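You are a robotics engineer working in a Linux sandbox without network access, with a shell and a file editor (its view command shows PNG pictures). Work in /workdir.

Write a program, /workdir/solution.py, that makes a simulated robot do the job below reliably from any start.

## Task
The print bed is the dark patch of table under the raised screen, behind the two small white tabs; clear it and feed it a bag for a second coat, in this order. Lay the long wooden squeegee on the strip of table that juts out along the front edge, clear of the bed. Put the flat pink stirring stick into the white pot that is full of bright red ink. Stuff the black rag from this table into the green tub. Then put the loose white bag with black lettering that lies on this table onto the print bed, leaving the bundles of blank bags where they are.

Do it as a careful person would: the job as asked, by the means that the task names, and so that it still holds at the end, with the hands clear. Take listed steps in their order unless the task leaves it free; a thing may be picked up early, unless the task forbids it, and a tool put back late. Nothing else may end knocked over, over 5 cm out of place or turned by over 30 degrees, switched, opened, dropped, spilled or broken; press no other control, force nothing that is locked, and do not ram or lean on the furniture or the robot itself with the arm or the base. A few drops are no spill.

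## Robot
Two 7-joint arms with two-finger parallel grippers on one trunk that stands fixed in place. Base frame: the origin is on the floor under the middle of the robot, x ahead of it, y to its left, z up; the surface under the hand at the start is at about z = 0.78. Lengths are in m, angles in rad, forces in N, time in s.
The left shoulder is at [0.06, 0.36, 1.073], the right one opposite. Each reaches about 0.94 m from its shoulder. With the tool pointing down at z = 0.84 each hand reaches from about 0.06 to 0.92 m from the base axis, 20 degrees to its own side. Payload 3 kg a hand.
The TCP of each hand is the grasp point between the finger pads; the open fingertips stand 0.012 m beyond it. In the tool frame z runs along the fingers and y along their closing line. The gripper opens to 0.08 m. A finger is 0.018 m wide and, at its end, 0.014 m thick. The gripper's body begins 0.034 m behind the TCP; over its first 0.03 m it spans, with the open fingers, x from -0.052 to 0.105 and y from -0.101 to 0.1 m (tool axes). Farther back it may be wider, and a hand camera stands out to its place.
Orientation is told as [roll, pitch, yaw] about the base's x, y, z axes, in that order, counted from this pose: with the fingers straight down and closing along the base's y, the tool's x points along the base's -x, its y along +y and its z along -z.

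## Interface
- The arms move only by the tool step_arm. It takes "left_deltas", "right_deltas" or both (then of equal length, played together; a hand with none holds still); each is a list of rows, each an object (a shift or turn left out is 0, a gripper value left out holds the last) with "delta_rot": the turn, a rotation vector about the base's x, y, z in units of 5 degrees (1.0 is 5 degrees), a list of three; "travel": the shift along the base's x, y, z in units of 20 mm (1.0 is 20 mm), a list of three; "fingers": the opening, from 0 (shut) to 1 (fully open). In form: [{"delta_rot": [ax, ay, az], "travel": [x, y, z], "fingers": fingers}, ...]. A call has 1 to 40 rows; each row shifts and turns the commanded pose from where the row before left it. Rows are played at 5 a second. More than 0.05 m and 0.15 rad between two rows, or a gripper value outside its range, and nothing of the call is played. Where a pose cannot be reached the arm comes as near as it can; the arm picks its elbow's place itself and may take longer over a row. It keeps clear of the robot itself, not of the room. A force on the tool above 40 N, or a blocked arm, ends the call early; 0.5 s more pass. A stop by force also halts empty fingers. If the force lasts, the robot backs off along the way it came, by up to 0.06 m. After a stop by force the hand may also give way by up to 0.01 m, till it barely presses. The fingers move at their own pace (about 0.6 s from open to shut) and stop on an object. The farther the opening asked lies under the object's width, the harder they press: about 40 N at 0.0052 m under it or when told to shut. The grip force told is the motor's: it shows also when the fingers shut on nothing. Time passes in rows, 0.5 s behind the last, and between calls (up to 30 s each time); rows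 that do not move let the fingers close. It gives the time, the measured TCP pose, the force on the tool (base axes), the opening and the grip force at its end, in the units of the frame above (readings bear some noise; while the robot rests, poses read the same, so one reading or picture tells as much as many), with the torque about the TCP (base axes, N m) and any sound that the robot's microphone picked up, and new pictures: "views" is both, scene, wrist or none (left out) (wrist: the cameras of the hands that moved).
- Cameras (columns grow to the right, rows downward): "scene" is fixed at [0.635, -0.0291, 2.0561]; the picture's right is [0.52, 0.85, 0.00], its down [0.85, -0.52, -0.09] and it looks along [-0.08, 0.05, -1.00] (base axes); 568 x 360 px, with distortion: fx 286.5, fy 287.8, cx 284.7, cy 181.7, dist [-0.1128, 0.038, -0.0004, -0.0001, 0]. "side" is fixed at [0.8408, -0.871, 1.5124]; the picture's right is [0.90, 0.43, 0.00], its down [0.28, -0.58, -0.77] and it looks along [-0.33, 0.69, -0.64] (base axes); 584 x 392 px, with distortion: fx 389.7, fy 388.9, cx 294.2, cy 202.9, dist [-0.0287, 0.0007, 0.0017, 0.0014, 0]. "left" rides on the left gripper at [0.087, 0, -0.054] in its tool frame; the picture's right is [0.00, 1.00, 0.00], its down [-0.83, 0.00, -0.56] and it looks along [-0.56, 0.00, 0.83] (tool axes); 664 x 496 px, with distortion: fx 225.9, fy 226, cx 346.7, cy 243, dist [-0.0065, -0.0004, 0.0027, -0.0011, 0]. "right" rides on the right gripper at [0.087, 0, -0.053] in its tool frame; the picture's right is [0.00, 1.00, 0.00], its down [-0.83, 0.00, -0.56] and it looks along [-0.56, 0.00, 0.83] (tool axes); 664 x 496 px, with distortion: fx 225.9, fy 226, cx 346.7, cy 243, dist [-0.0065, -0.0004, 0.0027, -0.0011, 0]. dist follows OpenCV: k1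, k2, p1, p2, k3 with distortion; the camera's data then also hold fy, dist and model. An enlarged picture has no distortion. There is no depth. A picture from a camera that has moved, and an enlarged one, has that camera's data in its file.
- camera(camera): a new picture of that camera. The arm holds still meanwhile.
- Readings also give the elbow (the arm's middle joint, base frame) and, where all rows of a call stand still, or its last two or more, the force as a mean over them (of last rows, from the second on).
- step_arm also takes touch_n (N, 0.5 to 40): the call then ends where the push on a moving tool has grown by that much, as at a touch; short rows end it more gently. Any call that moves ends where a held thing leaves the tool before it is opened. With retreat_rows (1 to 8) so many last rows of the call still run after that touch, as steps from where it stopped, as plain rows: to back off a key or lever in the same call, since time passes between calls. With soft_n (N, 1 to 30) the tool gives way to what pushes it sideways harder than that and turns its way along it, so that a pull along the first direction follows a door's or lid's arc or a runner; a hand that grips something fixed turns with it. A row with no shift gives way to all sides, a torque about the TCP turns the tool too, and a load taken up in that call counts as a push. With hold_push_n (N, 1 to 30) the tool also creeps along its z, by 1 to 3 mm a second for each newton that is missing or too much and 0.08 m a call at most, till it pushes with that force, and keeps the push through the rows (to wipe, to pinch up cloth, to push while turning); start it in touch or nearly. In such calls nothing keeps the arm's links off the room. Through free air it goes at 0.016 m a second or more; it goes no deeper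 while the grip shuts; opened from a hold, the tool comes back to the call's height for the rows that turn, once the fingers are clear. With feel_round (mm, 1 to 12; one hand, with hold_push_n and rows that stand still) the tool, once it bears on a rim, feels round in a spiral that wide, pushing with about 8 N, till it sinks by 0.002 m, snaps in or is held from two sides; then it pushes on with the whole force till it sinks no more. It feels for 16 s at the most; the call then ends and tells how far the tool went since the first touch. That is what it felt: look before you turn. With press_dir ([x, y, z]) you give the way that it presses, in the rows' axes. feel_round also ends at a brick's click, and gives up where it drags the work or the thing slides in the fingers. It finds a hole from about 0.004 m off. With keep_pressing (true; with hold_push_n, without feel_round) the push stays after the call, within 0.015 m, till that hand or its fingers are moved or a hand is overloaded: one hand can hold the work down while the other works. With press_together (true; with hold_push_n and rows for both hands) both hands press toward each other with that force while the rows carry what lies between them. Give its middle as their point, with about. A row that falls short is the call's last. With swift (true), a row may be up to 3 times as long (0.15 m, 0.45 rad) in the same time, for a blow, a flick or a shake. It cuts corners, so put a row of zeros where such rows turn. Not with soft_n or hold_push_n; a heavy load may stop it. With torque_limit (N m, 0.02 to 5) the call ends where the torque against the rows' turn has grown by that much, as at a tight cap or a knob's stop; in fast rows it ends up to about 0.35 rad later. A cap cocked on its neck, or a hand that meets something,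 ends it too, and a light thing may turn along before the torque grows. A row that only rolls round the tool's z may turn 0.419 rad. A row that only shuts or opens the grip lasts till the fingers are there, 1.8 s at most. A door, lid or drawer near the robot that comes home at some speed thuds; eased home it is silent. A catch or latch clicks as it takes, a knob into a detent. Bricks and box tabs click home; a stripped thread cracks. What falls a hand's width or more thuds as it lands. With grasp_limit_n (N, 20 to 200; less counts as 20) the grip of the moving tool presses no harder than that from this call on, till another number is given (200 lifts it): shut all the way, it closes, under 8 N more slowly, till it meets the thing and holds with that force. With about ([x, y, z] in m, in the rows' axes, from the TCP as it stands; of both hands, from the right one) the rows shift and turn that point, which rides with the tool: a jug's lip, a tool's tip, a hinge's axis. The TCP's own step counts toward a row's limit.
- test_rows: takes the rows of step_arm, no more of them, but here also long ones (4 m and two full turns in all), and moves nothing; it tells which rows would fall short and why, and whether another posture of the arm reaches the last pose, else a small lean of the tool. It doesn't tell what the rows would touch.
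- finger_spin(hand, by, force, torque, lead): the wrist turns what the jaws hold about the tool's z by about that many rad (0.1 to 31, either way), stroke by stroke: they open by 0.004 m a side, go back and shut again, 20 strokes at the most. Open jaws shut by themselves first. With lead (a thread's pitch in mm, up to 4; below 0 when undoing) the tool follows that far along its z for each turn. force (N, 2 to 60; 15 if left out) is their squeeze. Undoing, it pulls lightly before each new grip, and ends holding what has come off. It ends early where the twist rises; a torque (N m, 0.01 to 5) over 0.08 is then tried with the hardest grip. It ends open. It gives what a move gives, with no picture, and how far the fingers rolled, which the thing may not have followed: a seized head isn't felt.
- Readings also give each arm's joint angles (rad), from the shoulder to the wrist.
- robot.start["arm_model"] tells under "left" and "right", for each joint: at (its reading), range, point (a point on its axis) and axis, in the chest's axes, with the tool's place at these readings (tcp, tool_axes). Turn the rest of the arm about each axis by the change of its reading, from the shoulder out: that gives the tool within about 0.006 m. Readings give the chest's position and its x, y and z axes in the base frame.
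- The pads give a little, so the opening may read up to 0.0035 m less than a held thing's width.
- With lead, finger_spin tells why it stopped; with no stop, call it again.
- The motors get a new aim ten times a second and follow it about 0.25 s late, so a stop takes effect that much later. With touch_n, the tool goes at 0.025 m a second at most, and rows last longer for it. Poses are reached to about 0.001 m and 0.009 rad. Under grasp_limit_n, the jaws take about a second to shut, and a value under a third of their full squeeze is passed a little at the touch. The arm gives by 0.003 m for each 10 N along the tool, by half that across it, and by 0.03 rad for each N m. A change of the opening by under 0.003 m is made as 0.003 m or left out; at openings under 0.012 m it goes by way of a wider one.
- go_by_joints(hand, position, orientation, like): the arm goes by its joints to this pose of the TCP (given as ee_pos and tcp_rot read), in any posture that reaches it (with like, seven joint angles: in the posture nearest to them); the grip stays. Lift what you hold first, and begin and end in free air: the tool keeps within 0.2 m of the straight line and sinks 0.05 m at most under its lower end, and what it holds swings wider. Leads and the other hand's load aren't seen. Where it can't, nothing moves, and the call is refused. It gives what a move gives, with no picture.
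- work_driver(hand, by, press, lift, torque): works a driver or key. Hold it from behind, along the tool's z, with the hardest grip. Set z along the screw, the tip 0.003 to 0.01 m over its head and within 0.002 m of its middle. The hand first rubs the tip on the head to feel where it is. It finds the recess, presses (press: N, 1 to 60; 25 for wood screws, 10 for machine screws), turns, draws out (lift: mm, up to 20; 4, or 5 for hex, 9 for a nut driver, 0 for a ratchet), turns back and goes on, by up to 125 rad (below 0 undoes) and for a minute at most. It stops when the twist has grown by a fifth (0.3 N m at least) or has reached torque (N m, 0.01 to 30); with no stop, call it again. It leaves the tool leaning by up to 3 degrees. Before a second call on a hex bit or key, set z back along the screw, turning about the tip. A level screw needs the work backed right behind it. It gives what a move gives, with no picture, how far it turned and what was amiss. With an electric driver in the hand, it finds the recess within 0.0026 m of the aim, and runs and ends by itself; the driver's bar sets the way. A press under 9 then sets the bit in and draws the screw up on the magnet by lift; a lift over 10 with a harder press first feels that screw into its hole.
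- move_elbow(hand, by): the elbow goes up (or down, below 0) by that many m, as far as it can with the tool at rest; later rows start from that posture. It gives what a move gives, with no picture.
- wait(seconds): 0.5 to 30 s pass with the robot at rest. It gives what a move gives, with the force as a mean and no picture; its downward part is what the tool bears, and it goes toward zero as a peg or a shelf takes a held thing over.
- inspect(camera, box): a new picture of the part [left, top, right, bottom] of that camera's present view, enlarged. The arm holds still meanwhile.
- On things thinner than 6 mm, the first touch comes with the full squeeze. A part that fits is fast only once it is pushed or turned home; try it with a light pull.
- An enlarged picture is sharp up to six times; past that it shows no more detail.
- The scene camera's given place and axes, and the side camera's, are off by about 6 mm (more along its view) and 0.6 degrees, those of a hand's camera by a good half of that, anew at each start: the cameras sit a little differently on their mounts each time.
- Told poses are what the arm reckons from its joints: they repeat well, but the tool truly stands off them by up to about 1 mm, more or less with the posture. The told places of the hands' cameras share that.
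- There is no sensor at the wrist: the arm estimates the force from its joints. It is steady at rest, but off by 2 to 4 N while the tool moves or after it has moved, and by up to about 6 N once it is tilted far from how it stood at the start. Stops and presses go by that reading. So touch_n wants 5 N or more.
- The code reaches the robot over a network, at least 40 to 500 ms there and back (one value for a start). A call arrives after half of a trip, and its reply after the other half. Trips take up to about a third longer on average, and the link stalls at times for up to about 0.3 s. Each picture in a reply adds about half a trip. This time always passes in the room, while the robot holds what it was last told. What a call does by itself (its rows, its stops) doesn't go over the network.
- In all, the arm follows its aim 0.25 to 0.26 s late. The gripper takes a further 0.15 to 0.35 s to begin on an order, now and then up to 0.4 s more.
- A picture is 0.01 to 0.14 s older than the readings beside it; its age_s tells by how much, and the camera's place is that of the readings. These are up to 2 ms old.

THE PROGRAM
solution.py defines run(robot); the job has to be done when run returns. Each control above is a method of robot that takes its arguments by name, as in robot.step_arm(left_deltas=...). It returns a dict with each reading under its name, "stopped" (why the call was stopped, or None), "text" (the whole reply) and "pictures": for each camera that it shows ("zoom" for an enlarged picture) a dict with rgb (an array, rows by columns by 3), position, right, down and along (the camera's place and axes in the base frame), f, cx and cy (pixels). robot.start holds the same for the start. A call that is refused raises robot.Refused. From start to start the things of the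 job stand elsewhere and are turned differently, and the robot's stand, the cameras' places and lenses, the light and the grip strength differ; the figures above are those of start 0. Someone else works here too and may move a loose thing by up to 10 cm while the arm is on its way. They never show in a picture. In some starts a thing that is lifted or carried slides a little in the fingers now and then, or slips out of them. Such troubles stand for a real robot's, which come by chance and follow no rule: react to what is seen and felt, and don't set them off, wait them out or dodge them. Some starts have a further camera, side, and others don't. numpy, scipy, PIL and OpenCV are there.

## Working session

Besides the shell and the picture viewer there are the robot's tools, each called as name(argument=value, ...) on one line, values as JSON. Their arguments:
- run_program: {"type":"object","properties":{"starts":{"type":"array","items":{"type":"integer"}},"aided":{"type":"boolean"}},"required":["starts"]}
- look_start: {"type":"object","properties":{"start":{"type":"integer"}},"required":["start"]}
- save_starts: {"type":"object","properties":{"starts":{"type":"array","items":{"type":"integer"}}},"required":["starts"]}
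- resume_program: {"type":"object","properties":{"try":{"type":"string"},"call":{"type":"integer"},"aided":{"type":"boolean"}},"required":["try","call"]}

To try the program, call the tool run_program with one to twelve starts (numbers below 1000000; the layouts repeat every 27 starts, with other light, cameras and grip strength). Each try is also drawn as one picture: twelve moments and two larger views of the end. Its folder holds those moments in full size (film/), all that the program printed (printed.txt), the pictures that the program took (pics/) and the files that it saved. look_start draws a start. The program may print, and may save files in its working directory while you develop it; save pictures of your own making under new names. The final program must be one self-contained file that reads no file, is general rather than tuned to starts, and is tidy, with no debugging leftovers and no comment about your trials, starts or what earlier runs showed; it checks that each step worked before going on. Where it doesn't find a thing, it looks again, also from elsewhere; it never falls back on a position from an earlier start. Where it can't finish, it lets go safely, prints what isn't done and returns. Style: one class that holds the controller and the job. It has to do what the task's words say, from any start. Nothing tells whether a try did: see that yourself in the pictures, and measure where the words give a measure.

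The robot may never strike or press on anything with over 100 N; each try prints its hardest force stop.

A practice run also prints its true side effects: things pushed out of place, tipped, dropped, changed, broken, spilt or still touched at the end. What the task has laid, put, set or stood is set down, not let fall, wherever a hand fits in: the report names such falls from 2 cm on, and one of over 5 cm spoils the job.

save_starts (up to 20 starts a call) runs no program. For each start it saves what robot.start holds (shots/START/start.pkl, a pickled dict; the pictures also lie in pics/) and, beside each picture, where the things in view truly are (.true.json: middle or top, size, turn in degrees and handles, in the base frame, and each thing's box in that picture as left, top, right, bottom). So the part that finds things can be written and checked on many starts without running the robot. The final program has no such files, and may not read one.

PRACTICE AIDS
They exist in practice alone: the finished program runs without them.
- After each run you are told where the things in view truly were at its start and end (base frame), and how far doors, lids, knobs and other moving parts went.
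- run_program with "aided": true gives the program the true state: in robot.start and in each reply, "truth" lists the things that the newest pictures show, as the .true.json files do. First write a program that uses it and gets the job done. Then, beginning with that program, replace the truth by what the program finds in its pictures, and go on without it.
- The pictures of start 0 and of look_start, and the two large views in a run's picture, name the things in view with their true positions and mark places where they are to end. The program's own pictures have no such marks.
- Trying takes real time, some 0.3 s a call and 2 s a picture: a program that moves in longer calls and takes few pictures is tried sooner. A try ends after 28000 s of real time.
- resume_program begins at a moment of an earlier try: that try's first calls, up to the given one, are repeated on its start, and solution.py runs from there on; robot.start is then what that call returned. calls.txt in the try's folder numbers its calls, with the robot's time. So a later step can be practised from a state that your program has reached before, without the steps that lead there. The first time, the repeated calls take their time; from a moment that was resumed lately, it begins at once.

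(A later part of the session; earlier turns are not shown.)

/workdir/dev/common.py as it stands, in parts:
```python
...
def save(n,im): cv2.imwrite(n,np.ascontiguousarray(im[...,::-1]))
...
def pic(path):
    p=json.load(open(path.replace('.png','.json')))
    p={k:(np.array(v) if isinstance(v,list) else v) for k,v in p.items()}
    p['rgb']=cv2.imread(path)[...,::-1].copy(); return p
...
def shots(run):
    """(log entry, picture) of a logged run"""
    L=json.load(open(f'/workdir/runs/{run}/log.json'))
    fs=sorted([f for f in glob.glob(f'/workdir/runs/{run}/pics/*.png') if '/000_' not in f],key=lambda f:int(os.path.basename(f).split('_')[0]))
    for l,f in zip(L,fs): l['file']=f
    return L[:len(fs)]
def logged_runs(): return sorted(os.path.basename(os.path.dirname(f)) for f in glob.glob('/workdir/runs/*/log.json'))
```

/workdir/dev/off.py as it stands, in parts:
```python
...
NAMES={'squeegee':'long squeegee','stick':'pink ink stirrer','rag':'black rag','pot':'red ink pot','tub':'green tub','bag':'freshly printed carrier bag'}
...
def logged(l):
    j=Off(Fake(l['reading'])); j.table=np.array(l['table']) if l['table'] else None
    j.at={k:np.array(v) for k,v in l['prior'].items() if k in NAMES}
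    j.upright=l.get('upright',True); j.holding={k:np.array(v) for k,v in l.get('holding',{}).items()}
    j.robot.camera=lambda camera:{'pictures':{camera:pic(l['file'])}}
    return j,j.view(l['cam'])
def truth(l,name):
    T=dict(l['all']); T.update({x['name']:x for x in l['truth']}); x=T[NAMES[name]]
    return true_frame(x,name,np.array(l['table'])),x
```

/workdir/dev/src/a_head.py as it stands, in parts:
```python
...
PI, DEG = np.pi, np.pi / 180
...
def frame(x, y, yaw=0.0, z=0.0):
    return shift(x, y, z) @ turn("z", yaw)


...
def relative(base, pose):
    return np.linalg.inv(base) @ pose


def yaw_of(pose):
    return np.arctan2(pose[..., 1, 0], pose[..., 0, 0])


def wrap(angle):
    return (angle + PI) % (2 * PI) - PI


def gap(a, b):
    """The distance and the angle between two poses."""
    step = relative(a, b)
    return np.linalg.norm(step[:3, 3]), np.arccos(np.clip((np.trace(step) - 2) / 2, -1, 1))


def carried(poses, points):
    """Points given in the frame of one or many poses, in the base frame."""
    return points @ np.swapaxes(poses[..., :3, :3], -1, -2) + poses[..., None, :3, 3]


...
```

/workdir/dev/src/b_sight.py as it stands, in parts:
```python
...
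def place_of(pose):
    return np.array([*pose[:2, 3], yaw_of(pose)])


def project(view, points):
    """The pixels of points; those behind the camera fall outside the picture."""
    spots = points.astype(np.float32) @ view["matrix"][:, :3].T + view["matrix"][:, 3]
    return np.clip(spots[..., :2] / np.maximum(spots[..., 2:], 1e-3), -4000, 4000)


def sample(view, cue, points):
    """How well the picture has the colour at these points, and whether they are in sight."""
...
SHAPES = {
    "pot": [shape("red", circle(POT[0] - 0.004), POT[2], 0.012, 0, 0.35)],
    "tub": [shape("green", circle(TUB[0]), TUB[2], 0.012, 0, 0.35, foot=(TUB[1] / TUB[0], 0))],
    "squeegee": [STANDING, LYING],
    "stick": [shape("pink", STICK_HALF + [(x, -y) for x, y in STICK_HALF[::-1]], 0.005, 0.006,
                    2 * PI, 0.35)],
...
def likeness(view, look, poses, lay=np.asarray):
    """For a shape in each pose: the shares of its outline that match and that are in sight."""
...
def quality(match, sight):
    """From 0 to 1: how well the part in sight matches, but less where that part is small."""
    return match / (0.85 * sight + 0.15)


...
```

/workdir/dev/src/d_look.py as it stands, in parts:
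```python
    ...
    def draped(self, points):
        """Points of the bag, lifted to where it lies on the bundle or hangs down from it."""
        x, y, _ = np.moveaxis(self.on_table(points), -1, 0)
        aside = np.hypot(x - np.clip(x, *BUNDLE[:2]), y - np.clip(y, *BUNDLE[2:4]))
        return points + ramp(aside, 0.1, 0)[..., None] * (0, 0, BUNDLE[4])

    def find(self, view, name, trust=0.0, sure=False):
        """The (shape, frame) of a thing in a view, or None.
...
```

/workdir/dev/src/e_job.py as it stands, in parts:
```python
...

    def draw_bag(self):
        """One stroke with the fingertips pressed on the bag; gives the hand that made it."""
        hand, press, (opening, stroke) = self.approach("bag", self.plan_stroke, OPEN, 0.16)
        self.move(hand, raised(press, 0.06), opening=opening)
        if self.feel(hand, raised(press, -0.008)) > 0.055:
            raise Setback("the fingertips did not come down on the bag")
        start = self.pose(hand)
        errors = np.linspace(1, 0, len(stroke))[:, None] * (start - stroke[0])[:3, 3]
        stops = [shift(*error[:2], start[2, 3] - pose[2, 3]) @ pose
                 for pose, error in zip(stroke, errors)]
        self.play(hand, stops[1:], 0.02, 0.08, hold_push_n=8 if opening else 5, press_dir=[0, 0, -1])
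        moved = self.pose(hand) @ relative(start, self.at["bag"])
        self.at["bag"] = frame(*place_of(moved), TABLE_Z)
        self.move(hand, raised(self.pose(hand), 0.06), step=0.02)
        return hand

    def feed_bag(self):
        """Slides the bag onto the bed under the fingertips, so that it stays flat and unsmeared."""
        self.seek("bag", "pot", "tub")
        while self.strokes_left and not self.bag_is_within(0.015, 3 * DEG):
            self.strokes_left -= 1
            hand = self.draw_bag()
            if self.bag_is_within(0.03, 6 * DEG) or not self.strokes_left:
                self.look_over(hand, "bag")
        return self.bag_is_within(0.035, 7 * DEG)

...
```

```bash
cd /workdir && cat dev/wrap.py dev/ed.py dev/off.py dev/p1.py dev/s1.py dev/common.py; ls runs out dev
```

```text
import json, time, sys, traceback
NAMES={'squeegee':'long squeegee','stick':'pink ink stirrer','rag':'black rag','pot':'red ink pot','tub':'green tub','bag':'freshly printed carrier bag'}
def _r(x,n=3): return np.round(x,n).tolist()
class Wrap(PrintBedJob):
    def __init__(s,robot):
        super().__init__(robot); s.log=[]; s.T={}; s.now={}; s.upd(); s.tt=time.time(); s.n=0; s.cpu=0; s.mark=time.process_time(); s.worst=0
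    def upd(s):
        for x in s.reading.get('truth',[]) or []: s.T[x['name']]=x
    def say(s,*a): print('  [%d %.0fs]'%(s.n,s.reading['t']),*a)
    def call(s,control,**a):
        dt=time.process_time()-s.mark; s.cpu+=dt
        if dt>4: s.say('thought %.1fs before'%dt,control)
        try: r=super().call(control,**a)
        finally: s.n+=1; s.mark=time.process_time()
        s.upd()
        if r.get('stopped') and 'as much as was asked' not in r['stopped']: s.say('STOP',r['stopped'][:160])
        if control=='test_rows' and 'fall short' in r['text']: s.say('TEST',r['text'][:150])
        if control=='step_arm':
            for key in ('sound','thud','click','heard'):
                i=r['text'].find(key)
                if i>=0: s.say('SOUND',r['text'][max(0,i-20):i+100].replace('\n',' | ')); break
        if control=='camera':
            s.now={x['name']:x for x in r.get('truth',[]) or []}
            who=[f.name for f in traceback.extract_stack() if f.filename==traceback.extract_stack()[-1].filename][3:-1]
            s.log.append(dict(cam=a['camera'],what='/'.join(who),n=s.n,truth=r.get('truth',[]),all=dict(s.T),upright=bool(s.upright),holding={k:v.tolist() for k,v in s.holding.items()},reading={k:v for k,v in s.reading.items() if k.startswith(('left_','right_'))},prior={k:v.tolist() for k,v in s.at.items()},table=None if s.table is None else s.table.tolist()))
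            json.dump(s.log,open('log.json','w'),default=lambda o:o.tolist())
            s.mark=time.process_time()
        return r
    def true(s,name):
        x=s.T.get(NAMES[name])
        if x is None: return None
        if name=='bag':
            C=np.array(x['own_corners']); m=(C[1]+C[2])/2; u=(C[0]+C[3])/2-m; c=C.mean(0)
            return frame(c[0],c[1],np.arctan2(u[1],u[0]),TABLE_Z)
        return frame(*x['centre'][:2],x['yaw']*DEG if name in('squeegee','stick') else 0,TABLE_Z)
    def note(s,view,name,trust=0.0,tolerance=0.0):
        old=s.at.get(name); ok=super().note(view,name,trust,tolerance); new=s.at.get(name)
        if tolerance and new is old: return ok
        txt=''
        if ok:
            if old is not None: txt+=' moved %.3f %.0f'%(gap(old,new)[0],gap(old,new)[1]/DEG)
            t=s.true(name)
            if t is not None:
                a=wrap(yaw_of(new)-yaw_of(t))/DEG
                txt+=' err %s'%_r((new-t)[:2,3])+(' %.1f'%a if name in('squeegee','stick','bag') else '')
            if name=='bag': txt+=' at %s'%_r(s.bag_place()[0]*(1,1,1/DEG))
            if name=='squeegee': txt+=' up' if s.upright else ' lying'
        s.say('note#%d'%len(s.log),s.log[-1]['cam'],name,'' if ok else 'NOT SEEN',txt)
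        return ok
    def move(s,hand,*stops,**k):
        try: super().move(hand,*stops,**k)
        except Setback:
            d=gap(s.pose(hand),stops[-1]); s.say('MOVE FAILED',hand,'%.3f %.3f'%d,'goal',_r(to_polar(hand,stops[-1])),'span',_r(arm_shape(hand,stops[-1])[1]),'q',s.reading[hand+'_joint angles'],s.reading['text'][:400].replace('\n',' | ')); raise
        d=gap(s.pose(hand),stops[-1])
        if d[0]>0.005 or d[1]>0.04: s.say('move off',hand,'%.3f %.3f'%d,'span',_r(arm_shape(hand,stops[-1])[1]))
    def feel(s,hand,goal,force=6.0):
        r=super().feel(hand,goal,force); s.say('feel short %.4f z %.4f'%(r,s.pose(hand)[2,3]),'F',s.reading[hand+'_force']); return r
    def approach(s,name,plan,opening,hover):
        def p():
            t=time.process_time(); c=plan()
            if c:
                e=c[2] if name!='bag' else c[2][1][-1]
                txt=''
                if name=='bag': txt='spot %s open %.2f len %.2f lean %.0f'%(_r(relative(s.at['bag'],c[1])[:2,3]),c[2][0],gap(c[1],e)[0],np.arccos(-c[1][2,2])/DEG)
                s.say('plan',name,c[0],_r(to_polar(c[0],c[1])[[0,3]],2),'->',_r(to_polar(c[0],e)[[0,3]],2),txt,'%.1fs'%(time.process_time()-t))
            return c
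        return super().approach(name,p,opening,hover)
    def take(s,hand,name,*a):
        try: return super().take(hand,name,*a)
        finally: s.say('take',name,s.width(hand),_r(s.pose(hand)[2,3],4))
    def stick_in_hand(s,view,hand,in_hand):
        r=super().stick_in_hand(view,hand,in_hand); x=s.T.get(NAMES['stick'])
        s.say('stick in hand changed %.3f %.2f'%gap(r,in_hand),'' if x is None else 'err %s (was %s) tilt %s vs %.0f'%(_r((s.pose(hand)@r@shift(z=.0035))[:3,3]-x['centre']),_r((s.pose(hand)@in_hand@shift(z=.0035))[:3,3]-x['centre']),x['tilt'],np.arccos(abs((s.pose(hand)@r)[2,2]))/DEG))
        return r
    def stick_is_in_pot(s,view):
        r=super().stick_is_in_pot(view); s.say('stick in pot?',r); return r
    def rag_is_in_tub(s,hand):
        r=super().rag_is_in_tub(hand); x=s.T.get(NAMES['rag']); s.say('rag in tub?',r,x and (x['centre'],x['top_z'])); return r
    def take_stock(s):
        r=super().take_stock(); b=s.T.get('print bed')
        s.say('table',_r(place_of(s.table)*(1,1,1/DEG)),b and (b['top'][:2],b['yaw']+90),'corr',_r(place_of(s.scene_correction)))
        return r
def run(robot):
    j=Wrap(robot)
    try: j.work()
    finally: print('real %.0fs, cpu %.0fs, calls %d, pictures %d, t %.0f'%(time.time()-j.tt,j.cpu,j.n,len(j.log),j.reading['t']))
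A,B,C,D,E=['/workdir/dev/src/%s.py'%x for x in ('a_head','b_sight','c_motion','d_look','e_job')]
def sub(f,a,b,n=1):
    s=open(f).read(); assert s.count(a)>=1,(f,a)
    if n: assert s.count(a)==n,(f,a,s.count(a))
    open(f,'w').write(s.replace(a,b))
import sys,time,json,os; sys.path.insert(0,'/workdir/dev')
from common import *
for f in ('a_head','b_sight','c_motion','d_look','e_job'): exec(compile(open(f'/workdir/dev/src/{f}.py').read(),f,'exec')) if f in('a_head','b_sight') else None
exec(compile(''.join(open(f'/workdir/dev/src/{f}.py').read() for f in ('c_motion','d_look','e_job')),'cls','exec'))
NAMES={'squeegee':'long squeegee','stick':'pink ink stirrer','rag':'black rag','pot':'red ink pot','tub':'green tub','bag':'freshly printed carrier bag'}
def true_frame(x,name,tab):
    if name=='bag':
        C=np.array(x['own_corners']); m=(C[1]+C[2])/2; u=(C[0]+C[3])/2-m; c=C.mean(0)
        return frame(c[0],c[1],np.arctan2(u[1],u[0]),TABLE_Z)
    if name=='rag': return frame(*x['centre'][:2],yaw_of(tab),TABLE_Z)
    return frame(*x['centre'][:2],x['yaw']*DEG if name in('squeegee','stick') else 0,TABLE_Z)
class Fake:
    class Refused(Exception): pass
    def __init__(s,start): s.start=start
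    def test_rows(s,**a): return {'text':'ok'}
class Off(PrintBedJob):
    """teleporting robot for planner tests"""
    def put(s,hand,pose):
        s.reading[hand+'_ee_pos']=pose[:3,3]; s.reading[hand+'_tcp_rot']=Rotation.from_matrix((pose@DOWN)[:3,:3]).as_euler('xyz')
    def play(s,hand,stops,*a,**k): s.put(hand,stops[-1]); return True
def layout(n):
    d,T=load(n); o,R=tframe(T); j=Off(Fake(d)); j.table=frame(*o,np.arctan2(R[1,0],R[0,0]),TABLE_Z)
    for k,v in NAMES.items(): j.at[k]=true_frame(T[v],k,j.table)
    j.upright=T[NAMES['squeegee']]['tilt']<45
    for h in SIDE: j.put(h,j.rest_pose(h))
    return j
def logged(l):
    j=Off(Fake(l['reading'])); j.table=np.array(l['table']) if l['table'] else None
    j.at={k:np.array(v) for k,v in l['prior'].items() if k in NAMES}
    j.upright=l.get('upright',True); j.holding={k:np.array(v) for k,v in l.get('holding',{}).items()}
    j.robot.camera=lambda camera:{'pictures':{camera:pic(l['file'])}}
    return j,j.view(l['cam'])
def truth(l,name):
    T=dict(l['all']); T.update({x['name']:x for x in l['truth']}); x=T[NAMES[name]]
    return true_frame(x,name,np.array(l['table'])),x
exec(open('dev/off.py').read())
rng=np.random.default_rng(int(sys.argv[2]) if len(sys.argv)>2 else 1)
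for n in eval(sys.argv[1]):
    j=layout(n); [j.at.pop(k) for k in ('squeegee','stick','rag')]; j.dipped=True; j.at['pot']=j.at['pot']@turn('z',PI+yaw_of(j.table))
    if len(sys.argv)>2:
        a=rng.uniform(0,2*PI); j.at['bag']=shift(0.1*np.cos(a),0.1*np.sin(a))@j.at['bag']
    out=[]; t=time.time()
    for k in range(8):
        if j.bag_is_within(0.015,3*DEG): break
        c=j.plan_stroke()
        if c is None: out.append('NONE'); break
        h,p,(op,poses)=c; spot=relative(j.at['bag'],p); lean=np.arccos(-p[2,2])/DEG
        L=np.linalg.norm(np.diff(poses[:,:3,3],axis=0),axis=1).sum(); e=rng.normal(size=3)*L*(0.04,0.04,0.12)*(0.3 if op else 1)
        j.at['bag']=frame(*(place_of(poses[-1]@np.linalg.inv(spot))+e),TABLE_Z); j.put(h,raised(poses[-1],0.06))
        pl=j.bag_place()[0]
        out.append('%s%s(%.2f,%.2f)l%.0f L%.2f>%.2f,%.2f,%.0f'%(h[0],'N' if op else '',spot[0,3],spot[1,3],lean,L,pl[0],pl[1],pl[2]/DEG))
    print(n,j.table[:2,3].round(2),'%.0fs'%(time.time()-t),' | '.join(out),flush=True)
"""s1.py what cols width run:i,i,.. ... -> logged pictures with the true (green) and found (red) outline"""
from off import *
what,cols,W=sys.argv[1],int(sys.argv[2]),int(sys.argv[3]); ims=[]
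for arg in sys.argv[4:]:
    run,idx=arg.split(':'); L=shots(run)
    for i in eval('['+idx+']'):
        l=L[i-1]; j,v=logged(l); p=pic(l['file'])
        K=np.array([[p['f'],0,p['cx']],[0,p.get('fy',p['f']),p['cy']],[0,0,1]]); im=cv2.undistort(p['rgb'],K,np.array(p['dist'],float))
        lay=j.draped if what=='bag' else np.asarray
        def draw(pose,look,c):
            for u in project(v,lay(carried(pose,look['points']))): cv2.circle(im,(int(u[0]),int(u[1])),2,c,-1)
        try: draw(truth(l,what)[0],SHAPES[what][0],(0,255,0))
        except KeyError: pass
        f=j.find(v,what); txt='none'
        if f:
            draw(f[1],f[0],(255,0,0)); m,s=likeness(v,f[0],f[1][None],lay); txt='q%.2f s%.2f'%(quality(m,s)[0],s[0])
        cv2.putText(im,'%s #%d %s %s'%(run[4:],i,l['what'].split('/')[-3],txt),(5,22),0,0.7,(255,255,0),2)
        ims.append(cv2.resize(im,(W,W*3//4),interpolation=cv2.INTER_AREA))
while len(ims)%cols: ims.append(ims[0]*0)
save('/workdir/out/m.png',np.vstack([np.hstack(ims[i:i+cols]) for i in range(0,len(ims),cols)]))
import pickle, json, numpy as np, cv2
def load(s):
    d=pickle.load(open(f'/workdir/shots/{s}/start.pkl','rb'))
    t=json.load(open(f'/workdir/shots/{s}/pics/000_scene.true.json'))['things']
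    T={x['name']:x for x in t}
    for c in ['left','right','side']:
        try:
            for x in json.load(open(f'/workdir/shots/{s}/pics/000_{c}.true.json'))['things']:
                T.setdefault(x['name'],x)
        except FileNotFoundError: pass
    return d,T
def proj(p,P):
    P=np.asarray(P,float)-np.asarray(p['position'])
    x=P@np.asarray(p['right']);y=P@np.asarray(p['down']);z=P@np.asarray(p['along'])
    z=np.where(z>1e-3,z,np.nan)
    x=x/z;y=y/z
    k=p.get('dist')
    if k is not None:
        r2=x*x+y*y
        r=1+k[0]*r2+k[1]*r2*r2+k[4]*r2**3
        x,y=x*r+2*k[2]*x*y+k[3]*(r2+2*x*x), y*r+k[2]*(r2+2*y*y)+2*k[3]*x*y
    return np.stack([p['cx']+p['f']*x,p['cy']+p.get('fy',p['f'])*y],-1)
def ortho(p,z=0.78,x0=0.0,x1=1.3,y0=-1.3,y1=1.1,res=0.002):
    # image: up = +x, left = +y
    xs=np.arange(x1,x0,-res);ys=np.arange(y1,y0,-res)
    X,Y=np.meshgrid(xs,ys,indexing='ij')
    uv=proj(p,np.stack([X,Y,np.full_like(X,z)],-1)).astype(np.float32)
    uv=np.nan_to_num(uv,nan=-1)
    return cv2.remap(np.ascontiguousarray(p['rgb']),uv[...,0],uv[...,1],cv2.INTER_CUBIC)
def save(n,im): cv2.imwrite(n,np.ascontiguousarray(im[...,::-1]))
def tframe(T):
    b=T['print bed']; a=np.radians(b['yaw']+90)
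    R=np.array([[np.cos(a),-np.sin(a)],[np.sin(a),np.cos(a)]])
    return np.array(b['top'][:2]),R
def ortho_t(p,o,R,z=0.78,x0=-0.7,x1=0.5,y0=-1.25,y1=1.1,res=0.0015,interp=cv2.INTER_CUBIC):
    xs=np.arange(x1,x0,-res);ys=np.arange(y1,y0,-res)
    X,Y=np.meshgrid(xs,ys,indexing='ij')
    P=np.stack([X,Y],-1)@R.T+o
    uv=proj(p,np.concatenate([P,np.full(X.shape+(1,),z)],-1)).astype(np.float32)
    uv=np.nan_to_num(uv,nan=-1)
    h,w=p['rgb'].shape[:2]
    ok=(uv[...,0]>=0)&(uv[...,0]<w-1)&(uv[...,1]>=0)&(uv[...,1]<h-1)
    return cv2.remap(np.ascontiguousarray(p['rgb']),uv[...,0],uv[...,1],interp),ok
def ray(p,u,v):
    pts=np.array([[[u,v]]],float)
    K=np.array([[p['f'],0,p['cx']],[0,p.get('fy',p['f']),p['cy']],[0,0,1]])
    x,y=cv2.undistortPoints(pts,K,np.asarray(p.get('dist',np.zeros(5)),float))[0,0]
    return np.asarray(p['along'])+x*np.asarray(p['right'])+y*np.asarray(p['down'])
def tri(obs):
    A=np.zeros((3,3));b=np.zeros(3)
    for p,u,v in obs:
        r=ray(p,u,v);r/=np.linalg.norm(r);M=np.eye(3)-np.outer(r,r);A+=M;b+=M@p['position']
    return np.linalg.solve(A,b)
def pk(run,n): return pickle.load(open(f'/workdir/runs/{run}/p_{n}.pkl','rb'))[0]
def pic(path):
    p=json.load(open(path.replace('.png','.json')))
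    p={k:(np.array(v) if isinstance(v,list) else v) for k,v in p.items()}
    p['rgb']=cv2.imread(path)[...,::-1].copy(); return p
import glob, os
def shots(run):
    """(log entry, picture) of a logged run"""
    L=json.load(open(f'/workdir/runs/{run}/log.json'))
    fs=sorted([f for f in glob.glob(f'/workdir/runs/{run}/pics/*.png') if '/000_' not in f],key=lambda f:int(os.path.basename(f).split('_')[0]))
    for l,f in zip(L,fs): l['file']=f
    return L[:len(fs)]
def logged_runs(): return sorted(os.path.basename(os.path.dirname(f)) for f in glob.glob('/workdir/runs/*/log.json'))
dev:
base.py
build.sh
build_aided.sh
bx.sh
common.py
e1.py
e2.py
e3.py
e4.py
e5.py
e6.py
e7.py
ed.py
j1.py
j2.py
kin.py
mont.py
off.py
p1.py
p2.py
p3.py
p4.py
s1.py
shim.py
show.py
src
t1.py
t10.py
t11.py
t12.py
t13.py
t2.py
t3.py
t4.py
t5.py
t6.py
t7.py
t8.py
t9.py
v1.py
v2.py
v3.py
v4.py
vc.py
wrap.py
x1.py
x2.py
xbag.py

out:
a.png
m.png
median.npy
median.png
p3_0.txt
p3_1.txt
p3_2.txt
p3_3.txt
p3_4.txt
p3_5.txt
scenes0.png
scenes1.png
scenes2.png
t1.txt

runs:
003_start0
004_start11
005_start0
005_start11
006_start0
007_start11
008_start0
009_start0
010_start0
011_start0
012_start1
012_start10
012_start11
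012_start2
012_start25
012_start7
013_start11
014_start11
015_start3
016_start12
016_start3
017_start10
017_start11
017_start21
017_start25
017_start3
017_start7
018_start21
```

View /workdir/start0/pics/000_scene.png

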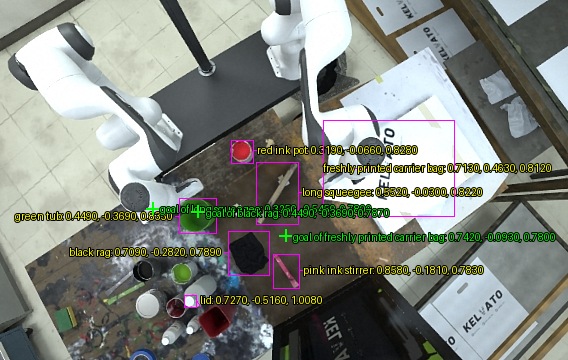

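```bash
cd /workdir/dev && cat > b1.py <<'EOF'
"""bag perception on logged views: prior = truth + noise"""
from off import *
import sys
rng=np.random.default_rng(0)
for run in logged_runs():
    try: L=shots(run)
    except Exception as e: print(run,e); continue
    for i,l in enumerate(L,1):
        if 'draw_bag' not in l.get('what','') and 'feed_bag' not in l.get('what',''): continue
        if l['cam']=='scene' or 'reading' not in l: continue
        try: t,x=truth(l,'bag')
        except KeyError: continue
        fresh=any(y['name']==NAMES['bag'] for y in l['truth'])
        j,v=logged(l)
        j.at['bag']=t@frame(*rng.normal(size=2)*.03,rng.normal()*.1)
        t0=time.time(); f=j.find(v,'bag'); dt=time.time()-t0
        m,s=likeness(v,SHAPES['bag'][0],t[None],j.draped)
        pr=np.multiply(*sample(v,'print',j.draped(carried(t,SHAPES['bag'][0]['marks'][0][2])))).mean()
        ps=sample(v,'print',j.draped(carried(t,SHAPES['bag'][0]['marks'][0][2])))[1].mean()
        pl=place_of(relative(j.table,t))
        txt='none' if not f else 'err %.3f %.1f'%(gap(f[1],t)[0],wrap(yaw_of(f[1])-yaw_of(t))/DEG)
        print(run[2:],i,l['what'].split('/')[-3][:9],'h%.2f'%(v['eye'][2]-.78),'at %.2f %.2f %.0f'%(pl[0],pl[1],pl[2]/DEG),'q%.2f s%.2f pr%.2f/%.2f'%(quality(m,s)[0],s[0],pr,ps),txt,'' if fresh else 'stale','%.1fs'%dt,flush=True)
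EOF
python b1.py
```

```text
6_start12 19 look_over h0.50 at -0.04 0.55 50 q0.34 s0.81 pr0.42/1.00 err 0.003 -0.8  1.1s
6_start12 20 approach h0.25 at -0.04 0.55 50 q0.60 s0.46 pr0.18/0.44 err 0.006 -1.8  0.7s
6_start12 21 look_over h0.51 at 0.02 0.01 84 q0.78 s1.00 pr0.43/1.00 err 0.003 0.7  1.1s
6_start12 22 look_over h0.49 at 0.02 0.01 84 q0.74 s1.00 pr0.43/1.00 err 0.004 0.8  1.0s
6_start12 23 approach h0.23 at 0.02 0.01 84 q0.70 s0.72 pr0.21/0.92 err 0.007 1.0  0.8s
6_start12 24 look_over h0.49 at 0.00 0.01 89 q0.76 s1.00 pr0.45/1.00 err 0.003 -0.1  1.0s
7_start11 19 look_over h0.61 at -0.03 0.56 50 q0.27 s1.00 pr0.43/1.00 err 0.001 -0.9  1.1s
7_start11 20 approach h0.23 at -0.03 0.56 50 q0.40 s0.31 pr0.00/0.00 err 0.230 41.9  0.4s
7_start11 21 look_over h0.42 at -0.03 0.56 50 q0.33 s0.66 pr0.32/1.00 err 0.002 2.0  1.1s
7_start11 22 approach h0.23 at -0.03 0.56 50 q0.37 s0.31 pr0.00/0.00 err 0.136 -90.5  0.4s
7_start11 23 look_over h0.50 at -0.03 0.56 50 q0.18 s0.91 pr0.27/0.79 err 0.231 -140.3  1.1s
7_start11 24 approach h0.23 at -0.03 0.56 50 q0.00 s0.00 pr0.00/0.00 err 0.431 126.2  0.2s
7_start11 25 look_over h0.50 at -0.03 0.56 50 q0.08 s0.57 pr0.18/0.88 err 0.236 -140.3  1.1s
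7_start11 26 approach h0.23 at -0.03 0.56 50 q0.15 s0.24 pr0.00/0.00 err 0.267 130.3  0.8s
7_start11 27 seek h0.57 at -0.03 0.56 50 q0.44 s0.68 pr0.30/1.00 err 0.004 -1.0  0.9s
7_start11 28 look_over h0.42 at -0.03 0.56 50 q0.23 s0.84 pr0.36/1.00 err 0.005 -0.5  1.2s
7_start11 29 approach h0.26 at -0.03 0.56 50 q0.45 s0.38 pr0.25/0.71 err 0.014 -1.7  0.6s
7_start11 30 look_over h0.49 at -0.02 0.07 98 q-0.02 s1.00 pr0.03/1.00 err 0.059 -8.4  1.1s
7_start11 31 approach h0.23 at -0.02 0.07 98 q-0.03 s0.57 pr0.07/0.75 err 0.066 -8.6  0.9s
7_start11 32 approach h0.23 at -0.02 0.07 98 q-0.05 s0.59 pr0.07/0.75 err 0.061 168.2  0.9s
7_start11 33 look_over h0.49 at 0.04 0.06 98 q-0.03 s1.00 pr0.03/1.00 err 0.058 -8.1  1.1s
7_start11 34 look_over h0.49 at 0.04 0.06 98 q-0.03 s1.00 pr0.02/1.00 err 0.058 -8.0  1.2s
7_start11 35 approach h0.23 at 0.04 0.06 98 q-0.00 s0.59 pr0.04/0.75 err 0.057 -2.9  0.9s
7_start11 36 approach h0.23 at 0.04 0.06 98 q-0.01 s0.70 pr0.05/0.75 err 0.066 -8.3  0.9s
7_start11 37 look_over h0.49 at 0.04 0.03 94 q0.06 s1.00 pr0.02/1.00 err 0.057 -7.7  1.2s
7_start11 38 look_over h0.49 at 0.04 0.03 94 q0.05 s1.00 pr0.02/1.00 err 0.057 -7.7  1.1s
7_start11 39 approach h0.23 at 0.04 0.03 94 q-0.01 s0.73 pr0.07/0.75 err 0.055 -3.7  0.9s
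7_start11 40 look_over h0.49 at 0.04 0.04 97 q0.05 s1.00 pr0.04/1.00 err 0.055 -7.9  1.2s
7_start21 22 look_over h0.33 at -0.03 0.57 50 q0.15 s0.52 pr0.44/1.00 err 0.019 -6.0  1.1s
7_start21 23 look_over h0.34 at -0.03 0.57 50 q0.27 s0.66 pr0.41/1.00 err 0.005 -1.2  1.1s
7_start21 24 approach h0.24 at -0.03 0.57 50 q0.43 s0.38 pr0.31/0.92 err 0.011 -1.1  0.7s
7_start25 19 look_over h0.50 at -0.03 0.56 50 q0.18 s1.00 pr0.34/1.00 err 0.012 -0.9  1.4s
7_start25 20 approach h0.22 at -0.03 0.56 50 q0.41 s0.34 pr0.00/0.02 err 0.090 89.2  0.5s
7_start25 21 look_over h0.50 at -0.03 0.56 50 q0.38 s0.73 pr0.21/1.00 err 0.010 -0.8  1.2s
7_start25 22 approach h0.23 at -0.03 0.56 50 q0.41 s0.34 pr0.00/0.00 err 0.137 89.5  0.5s
7_start25 23 look_over h0.50 at -0.03 0.56 50 q0.39 s0.73 pr0.27/1.00 err 0.007 -1.1  1.2s
7_start25 24 approach h0.23 at -0.03 0.56 50 q0.43 s0.36 pr0.00/0.00 err 0.111 89.5  0.5s
7_start25 25 look_over h0.50 at -0.03 0.56 50 q0.39 s0.73 pr0.27/1.00 err 0.007 -1.0  1.2s
7_start25 26 approach h0.23 at -0.03 0.56 50 q0.41 s0.34 pr0.00/0.00 err 0.091 -90.6  0.4s
7_start25 27 look_over h0.49 at -0.03 0.56 50 q0.27 s0.89 pr0.34/1.00 err 0.008 -0.8  1.3s
7_start25 28 approach h0.25 at -0.03 0.56 50 q0.48 s0.38 pr0.08/0.62 err 0.013 -1.4  0.8s
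7_start25 29 look_over h0.51 at 0.00 0.01 92 q0.77 s0.98 pr0.38/1.00 err 0.001 -0.6  1.0s
7_start25 30 approach h0.23 at 0.00 0.01 92 q0.58 s0.72 pr0.28/0.92 err 0.005 -0.8  0.9s
7_start25 31 look_over h0.51 at 0.00 0.00 91 q0.75 s0.98 pr0.38/1.00 err 0.002 -0.5  1.0s
7_start3 18 look_over h0.33 at -0.03 0.57 50 q0.17 s0.49 pr0.28/1.00 err 0.009 -3.5  1.1s
7_start3 19 approach h0.23 at -0.03 0.57 50 q0.38 s0.30 pr0.00/0.00 err 0.227 -140.1  0.5s
7_start3 20 look_over h0.59 at -0.03 0.57 50 q0.29 s0.95 pr0.24/1.00 err 0.005 -0.1  1.3s
7_start3 21 approach h0.23 at -0.03 0.57 50 q0.41 s0.31 pr0.00/0.00 err 0.132 90.2  0.5s
7_start3 22 look_over h0.42 at -0.03 0.57 50 q0.29 s0.67 pr0.20/1.00 err 0.010 -1.0  1.2s
7_start3 23 approach h0.23 at -0.03 0.57 50 q0.38 s0.30 pr0.00/0.00 err 0.174 -88.3  0.4s
7_start3 24 look_over h0.59 at -0.03 0.57 50 q0.28 s1.00 pr0.25/1.00 err 0.006 -0.1  1.4s
7_start3 25 approach h0.23 at -0.03 0.57 50 q0.41 s0.31 pr0.00/0.00 err 0.131 90.0  0.5s
7_start3 26 look_over h0.59 at -0.03 0.57 50 q0.27 s1.00 pr0.23/1.00 err 0.007 -0.1  1.3s
7_start3 27 seek h0.57 at -0.03 0.57 50 q0.13 s0.66 pr0.16/1.00 err 0.018 -1.6  1.1s
7_start3 28 look_over h0.34 at -0.03 0.57 50 q0.15 s0.52 pr0.30/1.00 err 0.008 -3.5  1.2s
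7_start3 29 approach h0.23 at -0.03 0.57 50 q0.40 s0.31 pr0.00/0.00 err 0.131 90.0  0.5s
7_start3 30 look_over h0.59 at -0.03 0.57 50 q0.28 s0.99 pr0.25/1.00 err 0.250 131.3  1.2s
7_start3 31 approach h0.23 at -0.03 0.57 50 q0.40 s0.31 pr0.00/0.00 err 0.140 -89.8  0.4s
7_start3 32 look_over h0.59 at -0.03 0.57 50 q0.27 s1.00 pr0.24/1.00 err 0.250 -48.7  1.3s
7_start3 33 approach h0.23 at -0.03 0.57 50 q0.41 s0.31 pr0.00/0.00 err 0.131 -90.0  0.5s
7_start3 34 look_over h0.42 at -0.03 0.57 50 q0.29 s0.67 pr0.21/1.00 err 0.010 -1.1  1.2s
7_start3 35 approach h0.23 at -0.03 0.57 50 q0.38 s0.30 pr0.00/0.00 err 0.228 -139.9  0.5s
7_start3 36 look_over h0.59 at -0.03 0.57 50 q0.28 s0.98 pr0.25/1.00 err 0.250 -48.6  1.4s
7_start3 37 seek h0.57 at -0.03 0.57 50 q0.15 s0.67 pr0.20/1.00 err 0.016 -1.2  1.1s
7_start3 38 look_over h0.34 at -0.03 0.57 50 q0.16 s0.51 pr0.31/1.00 err 0.030 1.7  1.0s
7_start3 39 look_over h0.27 at -0.03 0.57 50 q0.23 s0.46 pr0.33/1.00 err 0.106 -93.2  0.9s
7_start3 40 approach h0.25 at -0.03 0.57 50 q0.36 s0.27 pr0.18/0.60 err 0.106 88.1  0.6s
7_start3 41 look_over h0.51 at -0.03 -0.00 28 q0.71 s0.86 pr0.30/1.00 err 0.007 0.4  1.1s
7_start3 42 approach h0.23 at -0.03 -0.00 28 q0.48 s0.30 pr0.10/0.21 err 0.139 0.2  0.4s
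7_start3 43 look_over h0.51 at -0.03 -0.00 28 q0.65 s0.91 pr0.36/1.00 err 0.006 0.3  1.0s
7_start3 44 approach h0.23 at -0.03 -0.00 28 q0.49 s0.30 pr0.09/0.21 err 0.139 -0.6  0.4s
7_start3 45 look_over h0.49 at -0.03 -0.00 28 q0.52 s0.70 pr0.18/1.00 err 0.011 -0.1  1.0s
7_start3 46 approach h0.23 at -0.03 -0.00 28 q0.74 s0.80 pr0.18/0.62 err 0.005 0.6  0.8s
7_start3 47 approach h0.23 at -0.03 -0.00 28 q0.73 s0.77 pr0.18/0.62 err 0.007 0.4  0.8s
7_start3 48 look_over h0.51 at -0.06 -0.01 44 q0.61 s0.97 pr0.19/1.00 err 0.008 -0.1  1.1s
7_start3 49 approach h0.25 at -0.06 -0.01 44 q0.74 s0.52 pr0.20/0.56 err 0.004 0.2  0.7s
7_start3 50 look_over h0.61 at 0.04 -0.00 76 q0.69 s1.00 pr0.18/1.00 err 0.008 0.1  0.8s
7_start3 51 approach h0.23 at 0.04 -0.00 76 q0.66 s0.75 pr0.32/0.56 err 0.004 0.5  0.7s
7_start3 52 look_over h0.61 at 0.04 -0.00 76 q0.76 s1.00 pr0.28/1.00 err 0.008 0.1  0.8s
7_start3 53 approach h0.23 at 0.04 -0.00 76 q0.67 s0.73 pr0.28/0.52 err 0.137 0.6  0.7s
7_start3 54 approach h0.23 at 0.04 -0.00 76 q0.67 s0.78 pr0.28/0.62 err 0.002 -0.3  0.7s
7_start3 55 approach h0.23 at 0.04 -0.00 76 q0.67 s0.75 pr0.26/0.50 err 0.003 0.6  0.7s
7_start3 56 look_over h0.50 at 0.03 -0.03 82 q0.69 s0.98 pr0.19/1.00 err 0.007 -0.2  1.0s
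7_start3 57 approach h0.23 at 0.03 -0.03 82 q0.66 s0.73 pr0.35/1.00 err 0.004 0.1  0.9s
7_start3 58 approach h0.23 at 0.03 -0.03 82 q0.61 s0.72 pr0.30/0.92 err 0.005 -0.2  0.9s
7_start3 59 look_over h0.60 at -0.00 0.00 90 q0.63 s1.00 pr0.20/1.00 err 0.008 1.0  1.1s
```

```bash
cd /workdir/dev && cat > b2.py <<'EOF'
from off import *
ims=[]
for arg in sys.argv[1:]:
    run,idx=arg.split(':'); L=shots(run)
    for i in eval('['+idx+']'):
        l=L[i-1]; j,v=logged(l); p=pic(l['file']); t,x=truth(l,'bag')
        K=np.array([[p['f'],0,p['cx']],[0,p.get('fy',p['f']),p['cy']],[0,0,1]]); im=cv2.undistort(p['rgb'],K,np.array(p['dist'],float))
        X,Y=np.meshgrid(np.arange(.4,-.4,-.002),np.arange(.32,-.32,-.002),indexing='ij')
        P=j.draped(carried(t,np.stack([X,Y,X*0+.002],-1).reshape(-1,3))).reshape(*X.shape,3)
        uv=project(v,P).astype(np.float32)
        row=[cv2.remap(im,uv,None,cv2.INTER_CUBIC)]+[np.dstack([np.uint8(255*cv2.remap(v[c]*v['seen'],uv,None,cv2.INTER_LINEAR))]*3) for c in ('white','print')]
        ims.append(np.vstack(row))
save('/workdir/out/m.png',np.hstack(ims))
EOF
python b2.py 017_start3:20,30,50 017_start25:19 017_start11:19
```

```text
(no output)
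```

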